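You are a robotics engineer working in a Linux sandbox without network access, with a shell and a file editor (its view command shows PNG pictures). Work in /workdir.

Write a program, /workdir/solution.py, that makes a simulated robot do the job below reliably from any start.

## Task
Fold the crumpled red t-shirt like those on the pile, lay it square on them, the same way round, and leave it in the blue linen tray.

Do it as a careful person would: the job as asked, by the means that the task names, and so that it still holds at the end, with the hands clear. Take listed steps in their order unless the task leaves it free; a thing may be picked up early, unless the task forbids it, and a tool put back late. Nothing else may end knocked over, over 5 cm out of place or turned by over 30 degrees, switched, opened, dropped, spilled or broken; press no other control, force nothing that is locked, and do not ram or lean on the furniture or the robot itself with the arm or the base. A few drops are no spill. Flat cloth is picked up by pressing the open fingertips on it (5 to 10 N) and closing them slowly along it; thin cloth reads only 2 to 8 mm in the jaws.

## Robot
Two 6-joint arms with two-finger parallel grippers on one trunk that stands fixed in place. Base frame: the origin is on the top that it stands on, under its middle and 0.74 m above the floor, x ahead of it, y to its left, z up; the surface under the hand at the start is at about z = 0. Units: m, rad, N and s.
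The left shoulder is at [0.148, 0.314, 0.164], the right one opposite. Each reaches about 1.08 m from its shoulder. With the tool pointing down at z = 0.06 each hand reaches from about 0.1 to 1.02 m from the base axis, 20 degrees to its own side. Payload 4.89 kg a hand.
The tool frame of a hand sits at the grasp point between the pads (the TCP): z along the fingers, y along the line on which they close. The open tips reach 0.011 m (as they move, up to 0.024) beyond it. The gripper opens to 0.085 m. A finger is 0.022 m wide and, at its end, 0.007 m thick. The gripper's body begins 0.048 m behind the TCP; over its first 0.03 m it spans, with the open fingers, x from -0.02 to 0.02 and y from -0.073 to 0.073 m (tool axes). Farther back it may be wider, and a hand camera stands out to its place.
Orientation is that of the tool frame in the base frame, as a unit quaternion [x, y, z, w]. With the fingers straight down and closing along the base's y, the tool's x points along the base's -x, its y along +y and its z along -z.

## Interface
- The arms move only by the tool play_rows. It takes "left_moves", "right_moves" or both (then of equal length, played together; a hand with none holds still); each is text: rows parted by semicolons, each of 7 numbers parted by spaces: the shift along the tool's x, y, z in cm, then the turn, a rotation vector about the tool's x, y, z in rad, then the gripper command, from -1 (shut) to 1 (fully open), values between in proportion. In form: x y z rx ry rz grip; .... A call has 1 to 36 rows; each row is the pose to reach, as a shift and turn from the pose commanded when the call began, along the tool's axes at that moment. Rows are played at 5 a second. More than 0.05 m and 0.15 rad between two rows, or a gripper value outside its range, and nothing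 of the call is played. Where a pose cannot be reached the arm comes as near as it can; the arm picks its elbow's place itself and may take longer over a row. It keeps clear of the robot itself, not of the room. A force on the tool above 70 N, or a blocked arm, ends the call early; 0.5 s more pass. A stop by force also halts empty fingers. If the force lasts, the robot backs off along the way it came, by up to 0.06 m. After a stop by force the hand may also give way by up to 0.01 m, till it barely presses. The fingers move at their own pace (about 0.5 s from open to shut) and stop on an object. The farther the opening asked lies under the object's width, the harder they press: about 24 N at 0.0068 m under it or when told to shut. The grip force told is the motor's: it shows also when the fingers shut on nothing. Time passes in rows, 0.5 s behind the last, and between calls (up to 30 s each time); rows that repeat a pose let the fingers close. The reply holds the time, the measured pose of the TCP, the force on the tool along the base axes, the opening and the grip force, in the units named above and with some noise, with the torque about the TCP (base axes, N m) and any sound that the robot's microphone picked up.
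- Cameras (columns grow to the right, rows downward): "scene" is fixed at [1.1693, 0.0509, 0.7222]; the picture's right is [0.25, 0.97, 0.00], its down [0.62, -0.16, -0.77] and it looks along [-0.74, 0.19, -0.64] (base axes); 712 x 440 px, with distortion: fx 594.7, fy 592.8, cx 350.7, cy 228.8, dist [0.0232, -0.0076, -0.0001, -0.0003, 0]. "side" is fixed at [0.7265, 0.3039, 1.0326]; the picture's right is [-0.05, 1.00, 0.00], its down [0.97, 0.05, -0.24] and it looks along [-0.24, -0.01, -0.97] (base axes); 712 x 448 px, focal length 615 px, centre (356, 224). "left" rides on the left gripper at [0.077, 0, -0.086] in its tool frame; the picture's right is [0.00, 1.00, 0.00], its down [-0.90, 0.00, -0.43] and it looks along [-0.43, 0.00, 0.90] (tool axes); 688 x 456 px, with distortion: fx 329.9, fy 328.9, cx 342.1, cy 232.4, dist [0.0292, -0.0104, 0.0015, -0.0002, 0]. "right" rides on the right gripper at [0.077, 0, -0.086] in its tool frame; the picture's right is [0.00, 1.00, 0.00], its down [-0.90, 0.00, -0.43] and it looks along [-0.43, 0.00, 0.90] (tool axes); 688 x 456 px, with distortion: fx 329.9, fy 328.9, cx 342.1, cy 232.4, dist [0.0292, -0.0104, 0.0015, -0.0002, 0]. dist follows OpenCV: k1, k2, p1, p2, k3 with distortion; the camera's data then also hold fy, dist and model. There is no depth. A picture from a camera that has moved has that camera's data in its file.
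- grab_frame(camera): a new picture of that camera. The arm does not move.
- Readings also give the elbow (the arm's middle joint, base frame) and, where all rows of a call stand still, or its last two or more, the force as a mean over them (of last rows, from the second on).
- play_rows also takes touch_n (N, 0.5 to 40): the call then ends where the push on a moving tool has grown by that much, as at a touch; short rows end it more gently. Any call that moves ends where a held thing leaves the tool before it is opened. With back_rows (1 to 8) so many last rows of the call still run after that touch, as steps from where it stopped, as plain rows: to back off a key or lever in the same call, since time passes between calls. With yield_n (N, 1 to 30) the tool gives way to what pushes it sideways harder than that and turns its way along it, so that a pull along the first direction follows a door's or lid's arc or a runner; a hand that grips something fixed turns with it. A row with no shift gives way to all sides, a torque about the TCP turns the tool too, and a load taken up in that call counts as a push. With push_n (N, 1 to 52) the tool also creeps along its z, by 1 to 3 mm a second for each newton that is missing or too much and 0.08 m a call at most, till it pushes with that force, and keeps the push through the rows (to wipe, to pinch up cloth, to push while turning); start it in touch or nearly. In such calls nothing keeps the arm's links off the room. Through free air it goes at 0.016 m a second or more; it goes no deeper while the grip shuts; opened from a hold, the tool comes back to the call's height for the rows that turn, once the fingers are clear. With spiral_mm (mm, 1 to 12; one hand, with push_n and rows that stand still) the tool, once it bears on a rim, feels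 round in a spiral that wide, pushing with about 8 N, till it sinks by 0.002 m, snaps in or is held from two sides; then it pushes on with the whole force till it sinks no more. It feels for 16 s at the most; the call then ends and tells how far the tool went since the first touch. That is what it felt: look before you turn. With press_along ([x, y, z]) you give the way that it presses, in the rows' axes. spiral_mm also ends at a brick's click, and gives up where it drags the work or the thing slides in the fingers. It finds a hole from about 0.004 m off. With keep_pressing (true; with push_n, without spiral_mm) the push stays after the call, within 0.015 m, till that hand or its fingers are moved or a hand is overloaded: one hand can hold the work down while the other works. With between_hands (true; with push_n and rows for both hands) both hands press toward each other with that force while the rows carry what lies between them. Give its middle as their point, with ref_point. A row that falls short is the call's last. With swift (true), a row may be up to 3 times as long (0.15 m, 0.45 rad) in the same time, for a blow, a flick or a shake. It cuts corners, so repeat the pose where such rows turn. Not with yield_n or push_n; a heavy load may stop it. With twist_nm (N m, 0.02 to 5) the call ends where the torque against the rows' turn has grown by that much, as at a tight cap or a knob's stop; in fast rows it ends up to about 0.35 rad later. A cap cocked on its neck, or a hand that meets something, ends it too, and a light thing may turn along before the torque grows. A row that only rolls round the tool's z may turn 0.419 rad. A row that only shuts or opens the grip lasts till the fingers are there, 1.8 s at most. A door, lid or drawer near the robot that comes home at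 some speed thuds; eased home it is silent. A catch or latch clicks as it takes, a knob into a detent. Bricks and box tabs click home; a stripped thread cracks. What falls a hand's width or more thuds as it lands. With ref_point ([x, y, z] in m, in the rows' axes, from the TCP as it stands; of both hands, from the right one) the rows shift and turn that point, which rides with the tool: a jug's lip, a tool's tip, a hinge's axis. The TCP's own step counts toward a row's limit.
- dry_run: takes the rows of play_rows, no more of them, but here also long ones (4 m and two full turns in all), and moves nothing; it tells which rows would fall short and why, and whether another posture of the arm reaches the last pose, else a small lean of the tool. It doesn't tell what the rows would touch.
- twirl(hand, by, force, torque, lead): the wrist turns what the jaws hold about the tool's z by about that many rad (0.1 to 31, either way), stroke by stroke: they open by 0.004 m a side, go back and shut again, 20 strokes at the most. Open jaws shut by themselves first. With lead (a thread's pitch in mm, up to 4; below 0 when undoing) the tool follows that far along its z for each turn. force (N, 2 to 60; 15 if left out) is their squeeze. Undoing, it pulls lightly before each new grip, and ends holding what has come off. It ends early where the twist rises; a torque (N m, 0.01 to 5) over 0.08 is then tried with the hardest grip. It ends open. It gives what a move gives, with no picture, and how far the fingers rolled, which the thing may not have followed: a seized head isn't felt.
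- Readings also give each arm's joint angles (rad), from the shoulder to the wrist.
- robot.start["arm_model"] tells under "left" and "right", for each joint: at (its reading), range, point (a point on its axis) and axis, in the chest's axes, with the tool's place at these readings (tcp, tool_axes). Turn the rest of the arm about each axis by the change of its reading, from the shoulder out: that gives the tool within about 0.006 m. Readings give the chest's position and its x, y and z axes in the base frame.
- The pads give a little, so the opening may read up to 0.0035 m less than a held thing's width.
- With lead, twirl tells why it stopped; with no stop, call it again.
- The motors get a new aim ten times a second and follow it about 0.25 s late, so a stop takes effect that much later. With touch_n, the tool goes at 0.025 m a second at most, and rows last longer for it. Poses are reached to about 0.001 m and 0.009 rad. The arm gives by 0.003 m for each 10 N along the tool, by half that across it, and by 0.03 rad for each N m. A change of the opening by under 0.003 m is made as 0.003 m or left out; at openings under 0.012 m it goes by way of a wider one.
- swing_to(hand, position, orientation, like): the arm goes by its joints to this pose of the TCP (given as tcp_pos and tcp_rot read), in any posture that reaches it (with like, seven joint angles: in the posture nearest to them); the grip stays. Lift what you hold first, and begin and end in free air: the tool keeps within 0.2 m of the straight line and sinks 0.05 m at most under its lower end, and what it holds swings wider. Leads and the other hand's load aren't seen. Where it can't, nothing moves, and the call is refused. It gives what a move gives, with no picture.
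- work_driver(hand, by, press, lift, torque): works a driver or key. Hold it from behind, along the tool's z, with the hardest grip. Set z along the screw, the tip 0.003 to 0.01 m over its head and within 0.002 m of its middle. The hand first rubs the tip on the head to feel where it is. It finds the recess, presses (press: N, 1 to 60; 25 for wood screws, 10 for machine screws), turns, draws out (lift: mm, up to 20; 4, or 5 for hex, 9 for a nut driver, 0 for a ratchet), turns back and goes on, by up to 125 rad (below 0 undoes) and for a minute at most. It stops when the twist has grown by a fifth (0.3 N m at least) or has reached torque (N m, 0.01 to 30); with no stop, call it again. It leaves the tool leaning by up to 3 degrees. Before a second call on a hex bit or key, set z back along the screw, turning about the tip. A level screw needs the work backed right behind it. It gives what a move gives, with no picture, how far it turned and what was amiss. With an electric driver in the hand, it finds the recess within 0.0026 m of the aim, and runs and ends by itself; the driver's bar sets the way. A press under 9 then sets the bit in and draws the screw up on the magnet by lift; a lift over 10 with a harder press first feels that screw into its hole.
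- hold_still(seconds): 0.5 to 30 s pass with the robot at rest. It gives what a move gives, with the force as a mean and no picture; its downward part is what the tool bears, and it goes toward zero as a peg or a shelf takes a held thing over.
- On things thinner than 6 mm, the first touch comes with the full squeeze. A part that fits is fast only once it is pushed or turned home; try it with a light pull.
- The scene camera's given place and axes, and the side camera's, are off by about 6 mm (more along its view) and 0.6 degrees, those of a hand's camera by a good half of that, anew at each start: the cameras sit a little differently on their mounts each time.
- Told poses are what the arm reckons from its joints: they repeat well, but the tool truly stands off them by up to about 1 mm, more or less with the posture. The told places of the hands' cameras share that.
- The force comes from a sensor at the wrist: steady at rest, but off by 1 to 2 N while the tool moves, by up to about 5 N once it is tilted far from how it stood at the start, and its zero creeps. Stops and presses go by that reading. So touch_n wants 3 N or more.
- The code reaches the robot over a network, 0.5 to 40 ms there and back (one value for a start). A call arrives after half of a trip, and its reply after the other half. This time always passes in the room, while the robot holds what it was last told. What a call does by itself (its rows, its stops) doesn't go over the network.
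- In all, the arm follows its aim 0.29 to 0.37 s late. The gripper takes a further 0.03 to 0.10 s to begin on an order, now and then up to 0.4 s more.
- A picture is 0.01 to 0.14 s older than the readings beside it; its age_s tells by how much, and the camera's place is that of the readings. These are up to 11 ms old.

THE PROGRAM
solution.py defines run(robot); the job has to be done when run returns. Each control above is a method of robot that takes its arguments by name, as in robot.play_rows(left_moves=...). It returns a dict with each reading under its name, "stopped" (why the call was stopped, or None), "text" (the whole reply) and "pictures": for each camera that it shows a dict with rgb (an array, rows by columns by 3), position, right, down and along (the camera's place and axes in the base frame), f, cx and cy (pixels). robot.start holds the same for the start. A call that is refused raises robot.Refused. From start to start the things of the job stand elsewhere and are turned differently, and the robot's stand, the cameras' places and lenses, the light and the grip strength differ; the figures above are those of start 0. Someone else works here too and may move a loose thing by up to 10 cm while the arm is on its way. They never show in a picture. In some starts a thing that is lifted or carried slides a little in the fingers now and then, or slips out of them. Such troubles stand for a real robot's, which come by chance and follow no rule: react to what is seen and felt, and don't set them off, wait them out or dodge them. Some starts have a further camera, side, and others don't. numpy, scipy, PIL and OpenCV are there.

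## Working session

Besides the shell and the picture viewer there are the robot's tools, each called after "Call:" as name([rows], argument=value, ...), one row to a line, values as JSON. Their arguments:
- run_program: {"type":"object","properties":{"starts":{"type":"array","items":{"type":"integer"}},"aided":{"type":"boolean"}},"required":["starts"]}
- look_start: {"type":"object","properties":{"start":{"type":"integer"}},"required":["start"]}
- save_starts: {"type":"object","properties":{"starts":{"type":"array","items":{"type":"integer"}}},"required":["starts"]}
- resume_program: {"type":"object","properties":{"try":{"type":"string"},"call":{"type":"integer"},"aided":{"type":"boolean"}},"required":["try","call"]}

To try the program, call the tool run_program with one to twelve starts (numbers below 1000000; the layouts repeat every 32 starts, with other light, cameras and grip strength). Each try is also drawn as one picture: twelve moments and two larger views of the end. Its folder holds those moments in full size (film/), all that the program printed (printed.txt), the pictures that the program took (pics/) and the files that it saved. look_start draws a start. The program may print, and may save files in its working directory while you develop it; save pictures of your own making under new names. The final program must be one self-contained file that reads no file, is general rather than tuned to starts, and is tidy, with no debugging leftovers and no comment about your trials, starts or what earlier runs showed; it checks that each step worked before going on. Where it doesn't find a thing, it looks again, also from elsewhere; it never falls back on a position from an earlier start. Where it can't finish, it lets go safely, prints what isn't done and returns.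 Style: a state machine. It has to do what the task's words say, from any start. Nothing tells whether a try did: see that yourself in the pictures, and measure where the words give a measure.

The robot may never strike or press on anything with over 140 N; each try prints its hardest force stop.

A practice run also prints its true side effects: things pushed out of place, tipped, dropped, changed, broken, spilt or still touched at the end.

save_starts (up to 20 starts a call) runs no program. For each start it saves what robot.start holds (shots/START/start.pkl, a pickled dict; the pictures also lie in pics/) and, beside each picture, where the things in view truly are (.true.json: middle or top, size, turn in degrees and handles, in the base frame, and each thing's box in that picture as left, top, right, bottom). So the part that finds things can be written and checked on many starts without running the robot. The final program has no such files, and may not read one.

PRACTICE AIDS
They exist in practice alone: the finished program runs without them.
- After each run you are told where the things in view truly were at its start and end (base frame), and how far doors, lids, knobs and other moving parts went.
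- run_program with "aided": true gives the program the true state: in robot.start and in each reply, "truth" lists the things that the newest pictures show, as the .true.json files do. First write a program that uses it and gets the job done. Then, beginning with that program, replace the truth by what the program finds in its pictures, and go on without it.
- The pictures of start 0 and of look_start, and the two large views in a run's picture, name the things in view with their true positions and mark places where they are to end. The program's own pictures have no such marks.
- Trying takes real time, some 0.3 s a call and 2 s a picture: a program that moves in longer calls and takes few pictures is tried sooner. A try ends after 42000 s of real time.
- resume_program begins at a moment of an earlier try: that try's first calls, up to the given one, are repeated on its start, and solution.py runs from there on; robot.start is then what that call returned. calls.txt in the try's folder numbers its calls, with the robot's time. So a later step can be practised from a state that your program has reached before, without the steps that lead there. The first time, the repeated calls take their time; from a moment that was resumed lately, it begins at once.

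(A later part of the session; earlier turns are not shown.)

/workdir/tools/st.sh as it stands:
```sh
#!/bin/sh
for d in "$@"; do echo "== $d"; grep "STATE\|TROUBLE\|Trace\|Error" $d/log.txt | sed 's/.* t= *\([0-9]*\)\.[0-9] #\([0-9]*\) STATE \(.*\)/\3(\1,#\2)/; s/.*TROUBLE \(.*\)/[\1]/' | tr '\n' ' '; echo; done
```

```bash
cd /workdir; sed -n 470,960p src/c_job.py; cat src/dev.py
```

```text
        """Pushes the tray with the left hand's fingertips until its middle is at a place."""
        gaps = itertools.cycle((0.01, 0.017, 0.005))
        gap = next(gaps)
        for _ in range(6):
            views = self.see_tray()
            tray = self.room.tray
            error = tray.local(target)
            if np.abs(error).max() < 0.022:
                return views
            axis = int(np.abs(error).argmax())
            approach, sink, push = self.easiest(push_ways(tray, axis, error[axis], gap), period=2 * PI,
                                                room=self.room.for_pushing())
            self.arms.follow(approach)
            if self.arms.follow(sink, touch_n=6) and self.arms.lowest("left") > 0.006:
                gap = next(gaps)
                self.arms.go(Step(SLOW, {"left": self.arms.here("left", self.arms.backward("left", 0.12))}),
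                             room=self.room.for_pushing())
                continue
            self.arms.follow(push)
            self.room.tray = tray.moved(np.eye(2)[axis] * error[axis])
        raise Trouble("the tray does not go where it is pushed")

    # ------------------------------------------------------------ what makes a place good for the next step

    def diagonal_goal(self, frames):
        """A doubled shirt should have each end of its fold, and the corner opposite, where the hands can take them."""
        sides = [(frames.world([0, y * self.span / 2]), frames.world([-0.42, y * 0.12])) for y in (-1, 1)]
        return sum(np.minimum(3 * ramp(self.room.free(far), 0.05, -0.05) + 2 * either_way((end, far)), 8)
                   for end, far in sides)

    def open_goal(self, frames, face_up):
        """A shirt that is only spread should lie where the hands can take it again and lay it on its face."""
        cost = np.full(len(frames.angle), 25.0)
        for corners, options in self.finals.items():
            if options:
                places = [frames.world(grasp_place((kind, -side if face_up else side))) for kind, side in corners]
                grasp = 2 * effort(*places) + sum(ramp(self.room.free(place), 0.05, 0.015) for place in places)
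                cost = np.minimum(cost, grasp + options[0].cost + HOLD_COSTS[hold_of(corners)])
        return cost + 8

    def flat_goal(self, frames, corners):
        """A shirt on its face should lie where a side can be folded in; a held shoulder lets its sleeve fall over."""
        costs = []
        for side in [side for side in (1, -1) if ("shoulder", side) not in corners]:
            places = np.array([grasp_place((kind, side)) for kind in ("hem", "sleeve")])
            starts, ends = (frames.world(p[:, None]) for p in (places, folded_places(places, side)))
            cost = either_way(starts, ends) + 2 * ramp(self.room.free(starts), 0.06, 0.012).sum(0)
            open_to = cost < np.inf
            cost[open_to] += self.fold_goal(Frame(frames.origin[open_to], frames.angle[open_to]), side)
            costs.append(cost)
        again = sum((length(frames.world(PRINT) - old.world(PRINT)) < 0.1) & (np.abs(wrap(frames.angle - old.angle)) < 0.3)
                    for old in self.tried)
        return np.min(costs, 0) + 0.7 * again ** 2

    def fold_goal(self, frames, side):
        """A shirt with one side folded in should lie where its hem can be brought up and its crease be taken."""
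        hem = hem_places(side)
        hem, ends = (frames.world(places[:, None]) for places in (hem, raised_places(hem)))
        top = frames.world(np.array([[SHIRT_LENGTH, 0.07], [SHIRT_LENGTH, -0.07], [SHOULDER, side * SIDE_FOLD],
                                     [SHOULDER, -side * SIDE_FOLD]])[:, None])
        cost = either_way(hem, ends) + 2 * ramp(self.room.free(hem), 0.08, 0.015).sum(0)
        return cost + 2 * ramp(self.room.free(top), 0.06, 0.0).sum(0) + self.docks(frames, side)[1].min(0)

    def docks(self, shirts, side):
        """Places for the tray, with the hands that take half folded shirts there, and the cost of each for each shirt."""
        rim = shirts.world(rim_points(folded_outline(side, WAIST), 0.12)[:, None])
        grasps, wrists = (shirts.world(usual_packet(side).grasps[:, None] + [0, side * out]) for out in (0.03, 0.1))
        ways, costs = [], []
        for hands, shift in itertools.product((HANDS, HANDS[::-1]), np.arange(0, 0.4, 0.03)):
            dock = self.home.moved([0, -shift])
            cost = sum(8 * reach_effort(hand, dock.world(points[hand]), points[hand][2])
                       for _, points in pile_layout(hands, side, usual_packet(side)).stages for hand in HANDS) + 2 * shift + 0.5 * (shift > 0)
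            if cost < np.inf or not ways:
                ways.append((dock, hands))
                costs.append(cost + effort(**dict(zip(hands, grasps)))
                             + 3 * ramp(outside_box(dock.local(rim), TRAY_HALF).min(0), 0.07, 0.01)
                             + 3 * ramp(outside_box(dock.local(wrists), TRAY_HALF).min(0), 0.06, 0.01))
        return ways, np.array(costs)

    def plan_drape(self, hands, pile, room):
        points = lifted(dict(zip(hands, self.shirt.world(self.packet.grasps))), 0.0)
        legs = partial(drape_legs, points, -self.side * self.shirt.y, pile_layout(hands, self.side, self.packet), pile)
        return self.first((0.45, 0.2, 0), legs, twists=(0, -0.25, 0.25, -0.45, 0.45), room=room)[1]

    def tray_away(self):
        return length(self.room.tray.origin - self.home.origin) > 0.032

    # ------------------------------------------------------------ states

    def survey(self):
        """Finds the table, the tray and the pile."""
        views = self.look_around(np.array([0.45, 0.05]), 0.72, 0.24)
        try:
            self.room.tray = find_tray(views)[0]
        except Unseen:
            views += self.look_around(np.array([0.3, 0.3])) + self.look_around(np.array([0.6, -0.2]))
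            self.room.tray = find_tray(views)[0]
        above = self.see_tray()
        self.pile = find_pile(above, self.room.tray)
        self.room.tray = self.home = Frame(self.room.tray.origin, wrap(2 * self.room.tray.angle, 2 * self.pile.angle) / 2)
        self.room.table, self.room.table_half = find_table(views + above, self.home)
        self.restart = self.assess
        try:
            self.cloth = Cloth(views + above, self.room)
        except Unseen:
            return self.assess
        self.expected = self.cloth.centre
        return self.pull_out if self.cloth.area < 0.12 else self.assess

    def assess(self):
        """Looks how the shirt lies and chooses what to do with it."""
        try:
            cloth = self.see_cloth()
        except Unseen:
            return self.take_back
        laid, self.laid, self.trailings = self.laid, None, 0
        drawn = laid is not None and self.holds[-1] in HOLD_COSTS
        angles = [self.shirt.angle] if drawn else np.arange(12) * PI / 6
        self.shirt, likeness = cloth.match([OUTLINE] + [fallen(OUTLINE, side) for side in (1, -1) if drawn], angles) if cloth.area > 0.2 else (None, 0)
        if likeness > (0.7 if drawn else 0.8):
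            self.shirt, misfit = cloth.align(self.shirt, BODY_RIM)
            self.corners = {name: cloth.grasp_near(self.shirt.world(place), self.shirt.angle + way, 0.12)
                            for name, (place, way) in CORNERS.items()}
            if not cloth.face_up and not np.any(misfit > np.where(BODY_RIM[:, 0] > 0.5, 0.025, 0.085)):
                return self.fold_side
        else:
            self.corners = cloth.as_laid(laid) if laid is not None else {}
        return self.spread if len(self.corners) > 1 else self.pull_out

    def pull_out(self):
        """Pinches a tip of the heap and lifts it."""
        if self.cloth.area < 0.12:
            self.see_cloth(0.5, 0.13)
        tips = [(self.cloth.grasp_near(tip, way, 0.01), way) for tip, way in self.cloth.tips()]
        tips = [(place, way) for place, way in tips if self.room.free(place) > 0.01]

        def legs(choice):
            (place, way), hand = choice
            return reach_steps(hand, place, way, 0.003), swing_steps(hand, [[*(place + self.cloth.centre) / 2, 0.3]], way)

        (_, self.holder), (approach, rise) = self.first(itertools.product(tips[self.misses % 3:] + tips, HANDS), legs,
                                                        twists=(0, -0.5, 0.5, -1, 1))
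        self.arms.follow(approach)
        self.arms.pinch([self.holder])
        self.arms.follow(rise)
        return self.put_down if self.tray_away() else self.trail

    def trail(self):
        """Hangs the shirt from one hand and trails it on the table, so that its lowest corner ends farthest off."""
        hand = self.holder

        def legs(line):
            points = [[*line.world([x, 0]), z] for x, z in [(-0.08, 0.82), (0.3, 0.52), (0.6, 0.3), (0.7, 0.27)]]
            return [swing_steps(hand, points, bearing(line.world([0.3, 0]) - BASES[hand][:2]), 0.6)]

        self.line, (leg,) = self.first(trail_lines(hand, self.room), legs, twists=(0, -0.8, 0.8, PI / 2), loose=[hand])
        self.arms.follow(leg)
        self.trailings += 1
        return self.take_far_end

    def take_far_end(self):
        """Takes the trailing end with the free hand and stretches the shirt between the hands."""
        arms, line, hand = self.arms, self.line, OTHER[self.holder]
        cloth = Cloth(self.look({hand: line.world([0.16, 0])}, 0.6, keep=[self.holder]), self.room)
        tip = cloth.rim[(cloth.rim @ line.x).argmin()]
        if sample(cloth.clear, tip - 0.02 * line.x) < 0.5:
            raise Trouble("the shirt's far end is not in sight")
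        held = {self.holder: arms.point(self.holder), **lifted({hand: cloth.grasp_near(tip, line.angle + PI, 0.01)}, 0.003)}
        span = min(length(held["left"] - held["right"]) + 0.05, 0.74)
        hopeful = span > 0.6 or self.trailings > 2
        down = [Step(step.speed, {hand: step.aims[hand]}) for step in descent(held)]
        hang = carry_steps(held, HANG_PLACE, spaced(HANG_PLACE, PI / 2, span if hopeful else 0.3, 0.62), 0)
        approach, hang = arms.plan(down, hang, twists=(0, -0.8, 0.8, PI / 2), loose=[self.holder])[1]
        arms.follow(approach)
        arms.pinch([hand])
        arms.follow(hang)
        if hopeful:
            self.span = self.stretch(0.82) - 0.025
            if self.span > DIAGONAL or self.trailings > 2:
                return self.lay_open
        return self.let_hang(hand)

    def let_hang(self, hand):
        """Leaves the shirt that both hands hold to one of them."""
        arms = self.arms
        line = arms.point("left") - arms.point("right")
        if length(line) > 0.33:
            arms.go(pair_step(CARRY, **spaced(HANG_PLACE, bearing(line), 0.3, 0.7)))
        arms.release([OTHER[hand]], rise=0)
        self.holder = hand
        return self.trail

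    def lay_open(self):
        """Lays the shirt down from the two corners by which it is stretched."""
        options = [option._replace(hold="diagonal") for layout in rough_layouts(self.span)
                   for option in placements(layout, self.room, self.diagonal_goal)]
        points = {hand: self.arms.point(hand) for hand in HANDS}
        self.lay(*self.choose(options, partial(hanging_legs, points, HANG_PLACE)))
        return self.assess

    def spread(self):
        """Hangs the shirt from two corners, if it can so that it comes to lie on its face."""
        places = {name: p for name, p in self.corners.items() if p is not None and self.room.free(p) > 0.008}
        self.finals = {corners: placements(flat_layout(corners), self.room, partial(self.flat_goal, corners=corners))
                       for corners in itertools.permutations(CORNERS, 2) if hold_of(corners)}
        options = []
        for names, mirror in itertools.product(itertools.permutations(places, 2), (1, -1)):
            hold = hold_of(names)
            cost = effort(*(places[name] for name in names)) + HOLD_COSTS.get(hold, np.inf) + 2 * max(self.holds[-3:].count(hold) - 1, 0)
            if cost < np.inf:
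                corners = tuple((kind, side * mirror) for kind, side in names)
                face_up = self.cloth.face_up == (mirror > 0)
                found = not face_up and self.finals.get(corners)
                found = found or placements(flat_layout(corners), self.room, partial(self.open_goal, face_up=face_up))
                points = lifted(dict(zip(HANDS, (places[name] for name in names))), 0.003)
                options += [option._replace(cost=cost + option.cost + 0.3 * rank, hold=hold, points=points)
                            for rank, option in enumerate(found)]
        middle = np.clip(self.cloth.centre, HANG_PLACE - [0.06, 0.2], HANG_PLACE + 0.1)
        try:
            self.option, legs = self.choose(
                options, lambda option: [descent(option.points), *hanging_legs(option.points, middle, option, 0.04)],
                twists=(0, -0.7, 0.7, PI / 2))
        except NoWay:
            return self.pull_out
        self.arms.follow(legs[0])
        self.arms.pinch(HANDS)
        self.arms.follow(legs[1])
        return self.draw_flat

    def draw_flat(self):
        """Stretches the hanging shirt and draws it over the table until it lies flat."""
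        ends = self.option.layout.stages[0][1]
        span = length(ends["left"] - ends["right"])
        taut = min(self.stretch(span + 0.04) - 0.015, span + 0.01)
        if taut < span - 0.11:
            return self.let_hang("left")
        options = [self.option._replace(layout=spanned(self.option.layout, width)) for width in (taut, taut - 0.025)]
        self.lay(*self.first(options, lay_legs))
        self.tried.append(self.shirt)
        return self.assess

    def fold_side(self):
        """Folds one side in over the back, by its hem corner and its sleeve."""
        options = []
        for side in (1, -1):
            places = [self.corners[kind, side] for kind in ("hem", "sleeve")]
            if all(place is not None for place in places) and side * self.shirt.local(places[1])[1] > 0.29:
                shirt = self.cloth.straightened(self.shirt, side)
                places = shirt.local(places)
                cost = min(self.fold_goal(Frame([shirt.origin], np.array([shirt.angle])), side)[0], 99)
                options += self.fold_options(shirt, places, folded_places(places, side), (0.27, 0.012),
                                             folded_outline(side, 0), side, cost)
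        try:
            self.side = self.turn_over(options).hold
        except NoWay:
            return self.spread
        return self.fold_hem

    def fold_hem(self):
        """Checks the folded side, and brings the hem up to the shoulders."""
        cloth, side = self.see_cloth(), self.side
        outline = folded_outline(side, 0)
        shirt, likeness = cloth.match([outline, fallen(outline, -side)], [self.shirt.angle])
        self.shirt = shirt = cloth.squared(shirt, side, (0.06, 0.18, 0.3, 0.42, 0.54))
< truncated lines 265-320 >
            self.scoops += 1
            arms.follow(Leg(raised(peel.poses[::-1], [0.006]), peel.seconds[-1] - peel.seconds[::-1]))
            arms.release()
            return self.measure
        self.lay(Option(0, Layout([], 0, PILE_OUTLINE), self.pile, "crease"), legs)
        self.drapes += 1
        self.restart = self.check
        return self.check

    def left_behind(self):
        """Whether cloth still lies where the shoulder was before the folded side was peeled off the table."""
        hand = self.carriers[0]
        plan = Plan([View(self.robot.grab_frame(camera=hand)["pictures"][hand], hand, self.arms)], 0.006)
        spot = self.shirt.world(inner_points(box([0.04, 0.02]), 0.005) + [0.56, self.side * 0.11])
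        return sample(plan.red, spot).mean() > 0.5 * sample(plan.seen, spot).mean()

    def check(self):
        """Looks whether the shirt lies square on the pile; if not, and while there is time, it is folded anew."""
        flaws = packet_flaws(self.follow_tray(), self.pile)
        worst = max(flaws, key=flaws.get)
        if flaws[worst] < 0.9 + 0.1 * self.drapes:
            del self.undone["folded"]
        elif self.late(LAST_ROUND):
            self.undone["folded"] = f"the shirt lies on the pile, but {worst}"
        else:
            print(f"check: {worst}")
            self.restart = self.assess
            return self.take_back
        return self.finish

    def take_back(self):
        """Feels for the shirt on the pile, pinches it and lifts it off."""
        arms = self.arms
        spots = np.roll([(-0.1, -0.08), (0.0, 0.0), (0.1, 0.08), (0.1, -0.08), (-0.1, 0.08)], -self.misses, 0)

        def legs(choice):
            place, hand = choice
            down = reach_steps(hand, place, self.pile.angle, PILE_TOP + 0.05)
            sink = Step(0.1, {hand: down[-1].aims[hand]._replace(point=[*place, PILE_TOP + 0.003])})
            return down, [sink], swing_steps(hand, [[*place, 0.3]], self.pile.angle)

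        (_, hand), (approach, sink, rise) = self.first(itertools.product(self.pile.world(spots), HANDS), legs,
                                                       room=self.room.for_pushing())
        arms.follow(approach)
        arms.follow(sink, touch_n=4)
        arms.pinch([hand])
        arms.follow(rise)
        return self.put_down

    def put_down(self):
        """Lets the shirt down in a heap where the table has the most room."""
        arms = self.arms
        hand = max(arms.holding, key=lambda holder: arms.point(holder)[2])
        if len(arms.holding) > 1:
            arms.release([OTHER[hand]], rise=0)
        places = np.unique(PLACES.origin, axis=0)
        cost = reach_effort(hand, places, 0.6) + length(places - HANG_PLACE) - 20 * np.minimum(self.room.free(places), 0.25)

        def legs(choice):
            place, height = choice
            above = arms.point(hand)[:2] + 0.2 * (place - arms.point(hand)[:2])
            return [swing_steps(hand, [[*above, height], [*place, height], [*place, 0.14]], arms.pose[hand][YAW])]

        (self.expected, _), (leg,) = self.first(itertools.product(places[np.argsort(cost)[:40:8]], (0.72, 0.55, 0.4)), legs,
                                                twists=(0, -0.8, 0.8, PI / 2), loose=[hand])
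        arms.follow(leg)
        arms.release([hand])
        return self.make_room if self.restart == self.assess else self.restart

    def make_room(self):
        """Pushes the tray out of the way of the spreading."""
        if self.tray_away():
            self.follow_tray()
            self.move_tray(self.home.origin)
        return self.assess

    def finish(self):
        """Puts the tray back and takes the hands away."""
        self.restart = self.finish
        if self.home is not None and length(self.room.tray.origin - self.home.origin) > 0.022:
            self.undone["tray"] = "the tray is not back in its place"
            self.move_tray(self.home.origin)
        self.undone.pop("tray", None)
        self.arms.go(Step(FAST, {hand: rest_aim(hand) for hand in HANDS}), period=2 * PI)

    def recover(self):
        """Puts down what the hands still hold and begins again with a look."""
        arms = self.arms
        self.laid = None
        if self.misses <= PATIENCE and any(arms.point(hand)[2] > 0.15 for hand in arms.holding):
            return self.put_down
        arms.release()
        return self.restart

    def step(self, state):
        """Runs a state and returns the next one, or nothing once the job has ended."""
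        if state in (self.survey, self.assess, self.check) and (self.late(TIME_LIMIT) or self.misses >= PATIENCE):
            return self.finish
        try:
            return state()
        except Exception as trouble:
            print(f"{state.__name__}: {trouble}")
            self.misses += 1
            return self.recover if self.misses < PATIENCE + 5 else None


def run(robot):
    job = Job(robot)
    state = job.survey
    while state:
        state = job.step(state)
    print("not done: " + "; ".join(job.undone.values()) if job.undone else "the shirt lies folded on the pile")


# ================================================================ development wrapper
import time as _time, pickle as _pickle, os as _os, traceback as _tb
DEV = dict(stop=None, resume=None, max_miss=1, states=30)
class _Log:
    f=None; n=0; t0=_time.time(); dir='.'; robot=None; calls=0; clock=0
def _say(*a):
    m=' '.join(str(x) for x in a)
    if _Log.f is None: _Log.f=open(_Log.dir+'/log.txt','a')
    _Log.f.write(f'{_time.time()-_Log.t0:5.0f}s t={_Log.clock:5.1f} #{_Log.calls} {m}\n'); _Log.f.flush()
def _r(v,n=3): return np.round(np.asarray(v,float),n).tolist()
def _fr(f): return f'({f.origin[0]:.3f},{f.origin[1]:.3f},{math.degrees(f.angle):.1f})'
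class _Spy:
    def __init__(s,r): s.r=r; s.start=r.start; s.Refused=r.Refused
    def __getattr__(s,name):
        def call(**k):
            o=getattr(s.r,name)(**k); _Log.calls+=1; _Log.clock=o.get('clock',_Log.clock)
            if name!='grab_frame':
                m=name[:4]+' '+','.join(a for a in k if 'moves' not in a and a!='swift')
                for h in HANDS: m+=f" | {_r(o[h+'_tcp_pos'])} F{_r(o[h+'_force'],1)} g{o[h+'_finger_gap']}"
                if o['stopped']: m+=' STOP '+o['stopped'][:80]
                for l in o['text'].split('\n'):
                    if 'reach' in l or 'sound' in l or 'heard' in l: m+='\n      ! '+l[:220]
                _say(' ',m)
                if DEV.get('film') and name=='play_rows' and min(o['left_finger_gap'],o['right_finger_gap'])<0.02 and 'push_n' not in k:
                    f=s.r.grab_frame(camera='scene'); _Log.calls+=1; cv2.imwrite(f"{_Log.dir}/c{_Log.calls:03d}_{_last.get('state','')}.jpg",(255*(f['pictures']['scene']['rgb'][:,:,::-1]/255.)**0.7).astype(np.uint8),[1,85])
            for t in o.get('truth',None) or []:
                if name=='grab_frame' and t['name']=='red staff t-shirt': _last['truth']=t
                if name=='grab_frame' and t['name']=='red staff t-shirt' and 'neck' in t and t['neck']!=getattr(s,'neck',0): s.neck=t['neck']; _say('    truth open',t['lies_open'],'neck',t['neck'],'own',t['own_corners'],'top',t['top_z']); _last.get('state')=='check' and _say('    TRUTH',[x for x in o['truth'] if 'shirt' in x['name']])
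            return o
        return call
def _px(p): return ((np.asarray(p)[...,:2]-CORNER)/CELL)[...,::-1].round().astype(np.int32)
_last={}
def _show(tag,views=None,z=0.006,lines=(),dots=(),mask=None):
    views=views or _last['views']; im=np.zeros((*GRID.shape[:2],3),np.float32); n=np.zeros(GRID.shape[:2],np.float32)
    for v in views: c,k=v.from_above(z); im+=c*k[...,None]; n+=k
    im=(np.clip(im/np.maximum(n,1)[...,None]*0.9,0,1)**0.75*255).astype(np.uint8)
    if mask is not None: cv2.drawContours(im,cv2.findContours(mask.astype(np.uint8),0,1)[0],-1,(255,255,0),1)
    for l in lines: cv2.polylines(im,[_px(l)],True,(0,255,255),1)
    for d in dots:
        if d is not None: cv2.circle(im,tuple(map(int,_px(d))),3,(0,255,0),-1)
    im=np.ascontiguousarray(im[::-1,::-1][70:520,100:660]); cv2.putText(im,tag,(4,16),0,0.55,(255,128,0),2); _Log.n+=1
    cv2.imwrite(f'{_Log.dir}/d{_Log.n:02d}_{tag.split()[0]}.jpg',im[:,:,::-1],[1,88])
def _wrap(owner,name,after):
    f=getattr(owner,name) if not isinstance(owner,dict) else owner[name]
    def g(*a,**k):
        o=f(*a,**k); after(o,*a,**k); return o
    g.__name__=name
    if isinstance(owner,dict): owner[name]=g
    else: setattr(owner,name,g)
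def _cloth(o,s,views,room): _last.update(views=list(views),cloth=s,room=room,lines=[],dots=[],tag=''); _say(f'  cloth area {s.area:.3f} hidden {s.hidden:.4f} up {s.face_up} letters {s.lettered} at {_r(s.centre)}')
def _match(o,s,outline,angles): _last['lines'].append(o[0].world(outline[0])); _last['tag']+=f' {o[1]:.2f}'; _say(f'  match {_fr(o[0])} iou {o[1]:.3f}')
def _laid(o,s,ends): _last['dots']+=list(o.values()); _say('  as_laid',{k:v is not None and _r(v) for k,v in o.items()})
def _flush(tag):
    if _last.get('cloth') is not None and _last.get('tag') is not None:
        r=_last['room']; _show(tag+_last['tag'],lines=_last['lines']+[r.table.world(box(r.table_half)),r.tray.world(box(TRAY_HALF))],dots=_last['dots'],mask=_last['cloth'].mask); _last['tag']=None
def _pinch(s,hands,*a,**k):
    if _last.get('dots') is not None: _last['dots']+=[s.point(h) for h in hands]
    _flush(_last.get('state','')); return _pinch0(s,hands,*a,**k)
_pinch0=Arms.pinch; Arms.pinch=_pinch
_c0=Cloth.__init__
def _c1(s,*a): _flush(_last.get('state','')) if _last.get('lines') else None; _c0(s,*a); _cloth(None,s,*a)
Cloth.__init__=_c1
def _tagged(f):
    def g(*a,**k):
        if _last.get('tag') is None: _last['tag']=''
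        return f(*a,**k)
    return g
def _dbl(o,s,ends):
    _say(f'  doubled iou {o[0]:.3f} pleats {o[3]:.3f}')
    if o[1] is not None: _last['tag']+=f' d{o[0]:.2f}'; q=o[1].local(np.vstack([np.linspace(a,b,8) for a,b in zip(OUTLINE,np.roll(OUTLINE,-1,0))])); q[:,1]=np.maximum(abs(q[:,1])-o[3],0); _last['lines']=[o[2].world(q)]
_wrap(Cloth,'doubled',_tagged(_dbl)); _wrap(Cloth,'match',_tagged(_match)); _wrap(Cloth,'as_laid',_laid)
_wrap(Cloth,'align',_tagged(lambda o,s,f,p:(_last['lines'].append(o[0].world(p)),_say(f'  align {_fr(o[0])} mm',np.nan_to_num(o[1]*1000,nan=-1).round().astype(int).tolist())))); _wrap(Cloth,'edge',lambda o,s,f,p,w:_say(f'  edge from {_r(p)} way {w}: {o:.3f}'))
_wrap(Cloth,'squared',_tagged(lambda o,s,f,sd,st,*a:(_last['lines'].append(o.world(folded_outline(sd,0 if st[0]<0.2 else WAIST))),_say(f'  squared {_fr(o)} side {sd}'))))
_wrap(Cloth,'straightened',lambda o,s,f,sd:_say(f'  straight {_fr(o)} side {sd}')); _wrap(globals(),'packet_flaws',lambda o,v,p:_say('  flaws',{k:round(float(x),2) for k,x in o.items()})); _wrap(globals(),'tray_strays',lambda o,v,r:o and _say('  TRAY STRAYS'))
_wrap(globals(),'find_tray',lambda o,v,*a:_say('  tray',_fr(o[0]),f'seen {o[1]:.2f}'))
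_wrap(globals(),'find_pile',lambda o,v,t:(_say('  pile',_fr(o)),_show('pile',v,PILE_TOP,[o.world(PILE_OUTLINE)])))
_wrap(globals(),'find_table',lambda o,v,t:(_say('  table',_fr(o[0]),_r(o[1])),_show('table',v,0,[o[0].world(box(o[1])),t.world(box(TRAY_HALF))])))
def _looked(o,*a,**k):
    _last.update(seen=o)
    if DEV.get('raw') and _last.get('state') in('survey','fold_hem','measure','check','finish','fetch_tray'):
        for i,v in enumerate(o):
            n=f"{_Log.dir}/r{_Log.calls:03d}_{_last['state']}{i}"; cv2.imwrite(n+'.jpg',v.picture['rgb'][:,:,::-1],[1,95]); _pickle.dump(({k:x for k,x in v.picture.items() if k!='rgb'},cv2.imencode('.png',v.layers[...,3].astype(np.uint8))[1]),open(n+'.pkl','wb'))
_wrap(Job,'look',_looked)
_lb0=Job.left_behind
def _lb(s):
    _last['truth']=None; _V=View.__init__; got=[]
    def v(o,*a): _V(o,*a); got.append(o)
    View.__init__=v; r=_lb0(s); View.__init__=_V; spot=s.shirt.world(box([0.04,0.02])+[0.56,s.side*0.11])
    _show('peel',got,0.006,[spot,s.shirt.world(folded_outline(s.side,WAIST))]); n=f"{_Log.dir}/r{_Log.calls:03d}_peel0"; cv2.imwrite(n+'.jpg',got[0].picture['rgb'][:,:,::-1],[1,95])
    _pickle.dump(({k:x for k,x in got[0].picture.items() if k!='rgb'},cv2.imencode('.png',got[0].layers[...,3].astype(np.uint8))[1]),open(n+'.pkl','wb'))
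    t=_last['truth']; _say('  left_behind',r,'scoop',BITE,TILT,SWEEP,'truth',t and t.get('neck'))
    if r and DEV.get('scoops'): globals().update(zip(('BITE','TILT','SWEEP'),DEV['scoops'][s.scoops%len(DEV['scoops'])]))
    return r
Job.left_behind=_lb
def print(*a):
    import sys; e=sys.exc_info()[1]; _say('TROUBLE',*a)
    if e is not None and not isinstance(e,Trouble): _say(_tb.format_exc())
def run(robot):
    robot=_Spy(robot); job=Job(robot); state=job.survey
    if DEV['resume']:
        c=np.array(robot.start['left_tcp_pos']+robot.start['right_tcp_pos']); import glob
        S=[_pickle.load(open(f,'rb')) for p in DEV['resume'] for f in glob.glob(p)]; S=min(S,key=lambda d:np.abs(d['at']-c).max())
        F=lambda v:Frame(*v[1:]) if isinstance(v,tuple) and v[:1]==('F',) else v
        job.__dict__.update({k:F(v) for k,v in S['job'].items()}); job.room.__dict__.update({k:F(v) for k,v in S['room'].items()})
        job.packet=job.packet and Packet(*job.packet); job.arms.pose=S['pose']; job.arms.holding=S['holding']; job.arms.read(robot.start); job.restart=job.assess; state=getattr(job,S['state']); _Log.calls=S['calls']
        if S['cloth']: job.cloth=Cloth.__new__(Cloth); job.cloth.__dict__.update(S['cloth']); job.cloth.evidence=1.0*job.cloth.mask-job.cloth.clear
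    DEV.get('setup',lambda j:None)(job); seen=set()
    for _ in range(DEV['states']):
        name=state.__name__; _say('STATE',name); _last['state']=name
        P=lambda d:{k:('F',v.origin,v.angle) if isinstance(v,Frame) else tuple(v) if isinstance(v,Packet) else v for k,v in d.items() if k not in('robot','room','arms','cloth','finals','option','restart','tried')}
        o=job.arms.reply
        _pickle.dump(dict(at=np.array(list(o['left_tcp_pos'])+list(o['right_tcp_pos'])),job=P(job.__dict__),room=P(job.room.__dict__),pose=job.arms.pose,holding=job.arms.holding,state=name,calls=_Log.calls,
                          cloth=job.cloth and {k:v for k,v in job.cloth.__dict__.items() if k!='evidence'}),open(f'{_Log.dir}/s{_Log.calls:03d}_{name}.pkl','wb'))
        if name==DEV['stop'] or _Log.clock>DEV.get('tmax',1e9) and name in('pull_out','trail','spread','recover'): break
        if name==DEV.get('stop2') and name in seen: break
        seen.add(name); m=job.misses; state=job.step(state)
        if name=='check':
            _show('check',_last['seen'],0.06,[job.pile.world(PILE_OUTLINE)])
            if DEV.get('redo') and state==job.finish and DEV['redo'](job,robot): job.undone['folded']='x'; job.restart=job.assess; state=job.take_back; DEV.update(redo=None,stop='pull_out')
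        if state is None or job.misses>DEV['max_miss']: break
    _flush('end'); _say('END'); _Log.f.close(); _Log.f=None
```

```bash
cd /workdir; sed -n 728,795p src/c_job.py; ls runs | tail -20; sh tools/st.sh runs/014_start33 | cut -c1-200 | head -120
```

```text
    def fold_hem(self):
        """Checks the folded side, and brings the hem up to the shoulders."""
        cloth, side = self.see_cloth(), self.side
        outline = folded_outline(side, 0)
        shirt, likeness = cloth.match([outline, fallen(outline, -side)], [self.shirt.angle])
        self.shirt = shirt = cloth.squared(shirt, side, (0.06, 0.18, 0.3, 0.42, 0.54))
        self.corners = {name: cloth.grasp_near(shirt.world(place), shirt.angle + way, 0.12)
                        for name, (place, way) in CORNERS.items() if name[1] != side}
        if likeness < 0.85 or cloth.face_up or cloth.lettered:
            return self.spread
        places = hem_places(side)
        places[1, 1] = -side * min(cloth.edge(shirt, (0.07, 0), (0, -side)) - 0.025, 0.2)
        places[:, 0] = [0.12 - cloth.edge(shirt, (0.12, y), (-1, 0)) + INSET for y in places[:, 1]]
        try:
            self.turn_over(self.fold_options(shirt, places, raised_places(places), (0.3, 0.018),
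                                             folded_outline(side, WAIST), "waist"))
        except NoWay:
            return self.spread
        self.scoops = 0
        return self.measure

    def measure(self):
        """Checks the half folded shirt and finds the places to take it by."""
        cloth, side = self.see_cloth(0.55, 0.13), self.side
        outline = folded_outline(side, WAIST)
        shirt, likeness = cloth.match([outline, fallen(outline, -side)], [self.shirt.angle])
        if likeness < 0.8:
            raise Trouble("the hem is not folded up neatly")
        angle = np.clip(self.shirt.angle, shirt.angle - 0.07, shirt.angle + 0.07)
        self.shirt = shirt = cloth.squared(Frame(shirt.world(PRINT), angle).moved(-PRINT), side, (0.35, 0.41, 0.47, 0.53, 0.59), 0.02)
        waists = [0.45 - cloth.edge(shirt, (0.45, side * y), (-1, 0)) for y in (0.1, -0.1)]
        hem = max(shirt.local(self.laid), key=lambda place: side * place[1])[0]
        grasps = [(x, side * (min(cloth.edge(shirt, (x, 0), (0, side)), SIDE_FOLD + 0.004) - BITE - 0.004 * self.scoops))
                  for x in (hem + 0.018 - 0.012 * self.scoops, waists[0] + 0.042)]
        self.packet = Packet(np.array(grasps), (SHIRT_LENGTH + np.mean(waists)) / 2,
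                             cloth.edge(shirt, (waists[1] + 0.045, 0), (0, -side)))
        return self.fetch_tray

    def fetch_tray(self):
        """Brings the tray to a place where both hands can drape the shirt on its pile."""
        self.follow_tray()
        ways, costs = self.docks(self.shirt, self.side)
        room = copy.copy(self.room)
        for k in np.argsort(costs[:, 0])[:min(np.isfinite(costs).sum(), 10)]:
            room.tray, self.carriers = ways[k]
            try:
                self.plan_drape(self.carriers, room.tray, room)
            except NoWay:
                continue
            self.pile = find_pile(self.move_tray(room.tray.origin), self.room.tray)
            return self.drape
        self.tried += [self.shirt] * 2
        raise NoWay("the arms cannot take the shirt to the pile")

    def drape(self):
        """Lifts the shirt by its folded side and lets it down on the pile in a zigzag that tucks the other side under."""
        arms = self.arms
        approach, peel, *legs = self.plan_drape(self.carriers, self.pile, self.room)
        arms.follow(approach)
        arms.pinch(HANDS, -self.side * self.shirt.y, 4)
        arms.follow(peel)
        if self.scoops < 2 and (min(map(arms.gap, HANDS)) < FOUR_LAYERS or self.left_behind()):
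            self.scoops += 1
            arms.follow(Leg(raised(peel.poses[::-1], [0.006]), peel.seconds[-1] - peel.seconds[::-1]))
            arms.release()
            return self.measure
        self.lay(Option(0, Layout([], 0, PILE_OUTLINE), self.pile, "crease"), legs)
        self.drapes += 1
008_start22
008_start7
009_start12
009_start2
009_start21
009_start3
010_start12
011_start3
012_start0
012_start21
012_start3
012_start7
013_start11
013_start13
013_start7
013_start8
014_start33
014_start34
014_start37
014_start46
== runs/014_start33
survey(0,#0) pull_out(4,#5) trail(17,#13) take_far_end(24,#15) lay_open(43,#26) assess(51,#31) spread(55,#34) [spread: an arm fell short] recover(71,#39) put_down(71,#39) make_room(80,#44) assess(80,#
```

```bash
cd /workdir; cut -c1-230 runs/014_start33/log.txt; for s in 34 37 46; do sh tools/st.sh runs/014_start$s; done
```

```text
    0s t=  0.0 #0 STATE survey
   10s t=  2.0 #1   play  | [0.45, 0.346, 0.619] F[0.0, 0.1, -0.1] g0.0853 | [0.449, -0.246, 0.619] F[0.1, 0.3, 0.1] g0.0853
   11s t=  2.0 #2     truth open 0.14 neck [0.451, 0.063, 0.002] own [[0.695, 0.002, 0.002], [0.617, 0.029, 0.002], [0.587, 0.117, 0.001], [0.648, -0.074, 0.001]] top 0.112
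   13s t=  2.0 #3   tray (0.580,0.544,0.6) seen 0.85
   22s t=  4.4 #4   play  | [0.581, 0.524, 0.528] F[0.2, 0.3, -0.1] g0.0853 | [0.406, -0.421, 0.446] F[0.1, 0.1, -0.1] g0.0853
   23s t=  4.4 #5   tray (0.580,0.545,180.5) seen 1.00
   23s t=  4.4 #5   pile (0.586,0.544,1.9)
   24s t=  4.4 #5   table (0.340,0.120,-0.7) [0.469, 0.593]
   24s t=  4.4 #5   cloth area 0.042 hidden 0.0000 up True letters False at [0.58, 0.037]
   24s t=  4.4 #5 STATE pull_out
   40s t=  7.8 #6   play  | [0.58, 0.224, 0.398] F[-0.1, 0.2, 0.0] g0.0853 | [0.58, -0.148, 0.397] F[0.3, -0.2, 0.1] g0.0853
   44s t=  7.8 #8   cloth area 0.045 hidden 0.0000 up True letters False at [0.577, 0.043]
  131s t= 11.8 #9   play  | [0.68, -0.001, 0.026] F[0.2, 0.5, 2.6] g0.0433 | [0.399, -0.419, 0.445] F[0.3, 0.2, -0.2] g0.0853
  462s t= 15.8 #10   play  | [0.68, -0.001, 0.04] F[0.5, 0.1, -0.3] g0.0043 | [0.399, -0.42, 0.445] F[0.6, 0.1, -0.2] g0.0853
  562s t= 17.6 #12   play  | [0.626, 0.022, 0.322] F[0.3, 0.5, -1.2] g0.0043 | [0.4, -0.421, 0.446] F[0.1, 0.4, -0.2] g0.0853
  565s t= 17.6 #13 STATE trail
  868s t= 24.8 #14   play  | [0.775, 0.364, 0.292] F[0.2, 0.4, -0.9] g0.0036 | [0.401, -0.42, 0.446] F[0.3, 0.0, -0.3] g0.0853
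  872s t= 24.8 #15 STATE take_far_end
  950s t= 26.8 #16   play  | [0.775, 0.364, 0.291] F[0.0, 0.1, -0.5] g0.0036 | [0.392, -0.073, 0.501] F[0.4, 0.1, 0.2] g0.0853
  956s t= 26.8 #18     truth open 0.22 neck [0.65, 0.175, 0.002] own [[0.785, 0.351, 0.264], [0.682, 0.206, 0.002], [0.395, 0.042, 0.008], [0.812, 0.335, 0.161]] top 0.283
  956s t= 26.8 #18   cloth area 0.030 hidden 0.0023 up False letters False at [0.514, 0.145]
 1115s t= 30.8 #19   play  | [0.775, 0.364, 0.291] F[0.0, -0.1, -0.7] g0.0036 | [0.411, 0.044, 0.027] F[0.2, -0.2, 0.5] g0.0428
 1245s t= 34.1 #21   play  | [0.775, 0.364, 0.291] F[-0.1, -0.1, -0.7] g0.0036 | [0.412, 0.044, 0.04] F[0.2, -0.2, -0.6] g0.0036
 1421s t= 38.3 #23   play  | [0.472, 0.303, 0.64] F[0.6, -0.9, -1.3] g0.0032 | [0.476, -0.299, 0.642] F[-0.2, 0.4, -0.8] g0.0036
 1632s t= 43.6 #25   play touch_n | [0.472, 0.412, 0.64] F[0.6, -3.7, -0.6] g0.0032 | [0.478, -0.408, 0.64] F[0.1, 3.9, -0.9] g0.0036
 1636s t= 43.6 #26 STATE lay_open
 1749s t= 46.9 #27   play  | [0.87, 0.346, 0.526] F[0.7, -2.4, -1.2] g0.0032 | [0.871, -0.447, 0.53] F[0.1, 2.0, -0.6] g0.0032
 1901s t= 50.1 #29   play  | [0.37, 0.347, 0.033] F[0.7, -0.2, 1.9] g0.0032 | [0.37, -0.444, 0.033] F[0.4, 1.2, -0.3] g0.0032
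 1956s t= 51.6 #31   play  | [0.369, 0.347, 0.142] F[-0.1, 0.8, 0.2] g0.0424 | [0.369, -0.448, 0.142] F[-0.3, 0.3, -0.7] g0.0433
 1956s t= 51.6 #31 STATE assess
 1971s t= 55.0 #32   play  | [0.561, 0.176, 0.578] F[-0.2, -0.1, -0.1] g0.084 | [0.564, -0.278, 0.579] F[0.0, 0.1, -0.1] g0.084
 1973s t= 55.0 #33     truth open 0.64 neck [0.663, -0.263, 0.002] own [[0.371, 0.359, 0.007], [0.61, 0.021, 0.001], [0.352, -0.44, 0.005], [0.807, 0.083, 0.01]] top 0.022
 1975s t= 55.0 #34   cloth area 0.217 hidden 0.0000 up True letters True at [0.532, -0.062]
 1975s t= 55.0 #34   match (0.967,-0.056,184.7) iou 0.745
 1976s t= 55.0 #34   doubled iou 0.925 pleats 0.007
 1976s t= 55.0 #34   as_laid {('hem', 1): [0.368, 0.34], ('sleeve', 1): [0.791, 0.096], ('shoulder', 1): [0.76, -0.034], ('sleeve', -1): [0.361, -0.428], ('shoulder', -1): [0.454, -0.369]}
 1976s t= 55.0 #34 STATE spread
 2029s t= 62.9 #35   play  | [0.373, 0.336, 0.027] F[0.2, 0.6, 1.1] g0.0428 | [0.761, -0.036, 0.025] F[-0.2, 0.4, 0.4] g0.0428
 2238s t= 66.9 #36   play  | [0.374, 0.335, 0.04] F[0.1, 0.4, -0.6] g0.0032 | [0.761, -0.037, 0.038] F[-0.7, 0.0, -0.5] g0.0036
 2413s t= 71.2 #38   play  | [0.559, 0.168, 0.676] F[0.9, -0.8, -1.2] g0.0032 | [0.742, -0.296, 0.672] F[-0.2, 0.7, -2.1] g0.0032
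      ! right hand out of reach, approached as far as the arm can: row 17 (row 17: joint 3 at its end (1 is at the shoulder); short by 0.008 m and 0.244 rad)
 2416s t= 71.2 #39 TROUBLE spread: an arm fell short
 2416s t= 71.2 #39 STATE recover
 2416s t= 71.2 #39 STATE put_down
 2467s t= 73.2 #40   play  | [0.559, 0.169, 0.675] F[0.4, -0.6, -1.8] g0.0032 | [0.742, -0.296, 0.672] F[-0.1, 0.5, -1.1] g0.0424
 2647s t= 79.0 #42   play  | [0.472, -0.008, 0.161] F[0.3, -0.9, 0.0] g0.0032 | [0.4, -0.419, 0.446] F[0.0, -0.2, -0.2] g0.0848
 2729s t= 80.9 #44   play  | [0.43, 0.01, 0.261] F[0.9, -1.0, -0.5] g0.0424 | [0.4, -0.419, 0.446] F[0.1, 0.0, 0.0] g0.0848
 2729s t= 80.9 #44 STATE make_room
 2729s t= 80.9 #44 STATE assess
 2745s t= 84.0 #45   play  | [0.479, 0.216, 0.58] F[0.4, -0.1, -0.4] g0.0853 | [0.479, -0.236, 0.579] F[0.0, -0.1, 0.0] g0.0848
 2747s t= 84.0 #46     truth open 0.13 neck [0.508, -0.065, 0.002] own [[0.482, 0.011, 0.129], [0.556, 0.023, 0.002], [0.505, 0.041, 0.001], [0.478, -0.142, 0.031]] top 0.158
 2749s t= 84.0 #47   cloth area 0.041 hidden 0.0000 up True letters False at [0.48, -0.043]
 2749s t= 84.0 #47 STATE pull_out
 2757s t= 85.9 #48   play  | [0.479, 0.144, 0.399] F[-0.1, 0.1, 0.1] g0.0853 | [0.48, -0.23, 0.4] F[0.4, -0.1, 0.3] g0.0848
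 2761s t= 85.9 #50   cloth area 0.043 hidden 0.0000 up True letters False at [0.481, -0.042]
 2823s t= 90.0 #51   play  | [0.533, 0.041, 0.029] F[-0.5, 1.2, 12.2] g0.044 | [0.4, -0.42, 0.445] F[-0.4, 0.4, -0.4] g0.0848
 3444s t= 98.5 #52   play  | [0.532, 0.042, 0.042] F[0.3, 0.2, 0.1] g0.0032 | [0.4, -0.42, 0.445] F[-0.1, 0.3, -0.3] g0.0848
 3526s t=100.3 #54   play  | [0.505, 0.001, 0.322] F[-0.1, 0.0, -1.1] g0.0032 | [0.4, -0.42, 0.446] F[0.0, 0.1, -0.4] g0.0848
 3529s t=100.3 #55 STATE trail
 3872s t=107.4 #56   play  | [0.776, 0.365, 0.29] F[0.0, 0.2, -0.6] g0.0032 | [0.4, -0.42, 0.446] F[-0.3, 0.0, -0.5] g0.0848
 3877s t=107.4 #57 STATE take_far_end
 3959s t=109.3 #58   play  | [0.776, 0.365, 0.29] F[-0.4, 0.1, -0.6] g0.0032 | [0.393, -0.074, 0.5] F[0.2, -0.4, 0.1] g0.0848
 3967s t=109.3 #60     truth open 0.25 neck [0.406, 0.041, 0.007] own [[0.798, 0.406, 0.083], [0.814, 0.336, 0.085], [0.546, 0.053, 0.013], [0.353, 0.096, 0.015]] top 0.288
 3967s t=109.3 #60   cloth area 0.044 hidden 0.0028 up False letters False at [0.496, 0.133]
 4129s t=113.1 #61   play  | [0.776, 0.365, 0.29] F[-0.5, -0.2, -0.3] g0.0032 | [0.352, 0.095, 0.027] F[-0.2, -0.1, 0.6] g0.0433
 4433s t=120.5 #63   play  | [0.776, 0.365, 0.29] F[-0.4, -0.1, -0.4] g0.0032 | [0.353, 0.095, 0.041] F[0.0, -0.1, -0.7] g0.0076
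 4712s t=124.8 #65   play  | [0.472, 0.303, 0.639] F[0.5, -1.0, -0.9] g0.0032 | [0.476, -0.31, 0.64] F[-0.4, 0.7, -1.1] g0.0071
 4869s t=127.6 #67   play touch_n | [0.473, 0.358, 0.639] F[0.3, -0.1, -1.8] g0.0032 | [0.477, -0.365, 0.641] F[0.2, 0.1, -0.1] g0.0 STOP stopped in row 6 (right hand): the held thing left the tool; the commanded pose 
 4873s t=127.6 #68 TROUBLE take_far_end: the cloth slipped out of the right hand
 4873s t=127.6 #68 STATE recover
 4873s t=127.6 #68 STATE put_down
 5224s t=133.1 #69   play  | [0.473, -0.003, 0.16] F[0.0, -0.6, 0.2] g0.0032 | [0.4, -0.42, 0.446] F[-0.4, 0.1, -0.2] g0.0853
 5334s t=135.1 #71   play  | [0.442, 0.029, 0.26] F[0.1, -1.3, -0.4] g0.0433 | [0.4, -0.42, 0.446] F[-0.4, 0.0, -0.3] g0.0853
 5334s t=135.1 #71 STATE make_room
 5334s t=135.1 #71 STATE assess
 5369s t=137.1 #72   play  | [0.48, 0.216, 0.578] F[-0.7, 0.0, -0.2] g0.0853 | [0.481, -0.237, 0.58] F[0.0, -0.4, 0.2] g0.0853
 5371s t=137.1 #73     truth open 0.13 neck [0.428, -0.132, 0.002] own [[0.476, -0.027, 0.075], [0.471, 0.027, 0.036], [0.474, -0.085, 0.003], [0.417, -0.188, 0.001]] top 0.154
 5373s t=137.1 #74   cloth area 0.039 hidden 0.0000 up False letters False at [0.479, -0.095]
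 5373s t=137.1 #74 STATE pull_out
 5381s t=139.2 #75   play  | [0.479, 0.092, 0.401] F[-0.5, -0.6, 0.3] g0.0853 | [0.48, -0.281, 0.4] F[0.4, -0.6, 0.3] g0.0853
 5385s t=139.2 #77   cloth area 0.041 hidden 0.0000 up False letters False at [0.481, -0.092]
 5470s t=143.7 #78   play  | [0.395, -0.088, 0.028] F[-1.3, 0.4, 9.0] g0.0433 | [0.4, -0.419, 0.445] F[0.0, -0.1, -0.3] g0.0853
 5683s t=147.1 #79   play  | [0.395, -0.087, 0.042] F[-0.2, -0.3, 0.3] g0.0032 | [0.4, -0.419, 0.445] F[-0.1, -0.2, -0.3] g0.0853
 5739s t=148.9 #81   play  | [0.438, -0.09, 0.322] F[-0.2, 0.6, -1.1] g0.0032 | [0.4, -0.421, 0.446] F[-0.5, -0.2, -0.7] g0.0853
 5741s t=148.9 #82 STATE trail
 5924s t=155.7 #83   play  | [0.773, 0.366, 0.293] F[-0.3, -0.3, -0.1] g0.0028 | [0.4, -0.42, 0.446] F[-0.3, -0.3, -0.4] g0.0853
 5927s t=155.7 #84 STATE take_far_end
 5980s t=157.7 #85   play  | [0.774, 0.366, 0.292] F[-0.5, -0.1, -0.2] g0.0028 | [0.391, -0.074, 0.5] F[-0.3, -0.2, 0.2] g0.0853
 5986s t=157.7 #87     truth open 0.22 neck [0.519, 0.065, 0.024] own [[0.791, 0.319, 0.178], [0.718, 0.338, 0.002], [0.506, 0.099, 0.001], [0.586, 0.223, 0.001]] top 0.305
 5987s t=157.7 #87   cloth area 0.040 hidden 0.0030 up False letters False at [0.604, 0.142]
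 6091s t=162.0 #88   play  | [0.773, 0.366, 0.293] F[-0.2, -0.3, -0.2] g0.0028 | [0.525, 0.067, 0.03] F[-1.8, -0.7, 10.9] g0.0433
 6174s t=164.9 #90   play  | [0.774, 0.366, 0.292] F[-0.3, 0.0, -0.3] g0.0028 | [0.525, 0.066, 0.043] F[0.0, -0.3, -0.3] g0.0056
 6330s t=168.7 #92   play  | [0.475, 0.142, 0.641] F[0.7, -0.5, -0.2] g0.0024 | [0.474, -0.151, 0.641] F[-0.2, 0.1, -1.1] g0.0056
 6420s t=170.9 #94   play  | [0.475, 0.142, 0.64] F[0.5, -0.3, 0.3] g0.0424 | [0.474, -0.151, 0.64] F[-0.6, -0.2, -1.8] g0.0056
 6423s t=170.9 #95 STATE trail
 6647s t=178.3 #96   play  | [0.399, 0.418, 0.445] F[0.0, -0.2, -0.1] g0.0853 | [0.745, -0.445, 0.292] F[-0.6, -0.3, -0.9] g0.0052
 6649s t=178.3 #97 STATE take_far_end
 6692s t=180.3 #98   play  | [0.418, 0.04, 0.5] F[-0.2, 0.2, 0.1] g0.0853 | [0.745, -0.445, 0.292] F[-0.8, 0.0, -0.8] g0.0052
 6697s t=180.3 #100     truth open 0.22 neck [0.738, -0.45, 0.265] own [[0.517, -0.023, 0.004], [0.525, -0.06, 0.002], [0.646, -0.37, 0.007], [0.645, -0.441, 0.055]] top 0.287
 6697s t=180.3 #100   cloth area 0.034 hidden 0.0022 up False letters False at [0.576, -0.152]
 6845s t=184.8 #101   play  | [0.518, -0.037, 0.026] F[-0.2, 0.4, 3.0] g0.0428 | [0.745, -0.445, 0.292] F[-0.8, -0.3, -1.0] g0.0052
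 7018s t=188.6 #103   play  | [0.518, -0.036, 0.039] F[0.1, 0.4, -0.2] g0.0041 | [0.745, -0.445, 0.292] F[-0.8, -0.5, -0.6] g0.0052
 7135s t=192.2 #105   play  | [0.47, 0.15, 0.641] F[0.3, -0.7, -0.6] g0.0041 | [0.474, -0.151, 0.642] F[0.1, -0.3, -1.1] g0.0048
 7193s t=194.2 #107   play  | [0.47, 0.15, 0.641] F[-0.3, -0.5, -1.2] g0.0041 | [0.474, -0.151, 0.642] F[0.1, -0.4, -0.2] g0.0428
 7196s t=194.2 #108 STATE trail
 7196s t=194.2 #108 END
== runs/014_start34
survey(0,#0) pull_out(4,#5) trail(16,#13) take_far_end(23,#15) trail(43,#26) take_far_end(50,#28) lay_open(68,#39) assess(77,#44) spread(80,#47) draw_flat(97,#52) assess(105,#57) spread(108,#60) draw_flat(123,#65) assess(131,#70) fold_side(133,#73) fold_hem(145,#79) measure(166,#88) fetch_tray(168,#91) drape(196,#105) check(223,#116) [check: off the middle] take_back(227,#118) 
== runs/014_start37
survey(0,#0) pull_out(4,#5) trail(16,#13) take_far_end(23,#15) lay_open(46,#26) assess(54,#31) pull_out(57,#34) trail(78,#42) take_far_end(85,#44) lay_open(106,#55) assess(114,#60) spread(117,#63) draw_flat(149,#68) assess(157,#73) spread(162,#79) draw_flat(182,#84) assess(190,#89) fold_side(192,#92) fold_hem(204,#98) measure(228,#110) fetch_tray(231,#113) drape(250,#122) measure(270,#129) fetch_tray(274,#132) drape(280,#136) check(312,#147) [check: sticking out] take_back(317,#149) 
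== runs/014_start46
survey(0,#0) pull_out(4,#5) trail(20,#13) take_far_end(28,#15) trail(48,#26) take_far_end(54,#28) lay_open(78,#39) assess(86,#44) spread(90,#47) draw_flat(113,#52) assess(121,#57) fold_side(123,#60) fold_hem(140,#66) measure(164,#78) fetch_tray(169,#84) drape(185,#93) check(206,#104) [check: off the middle] take_back(208,#106) 
```

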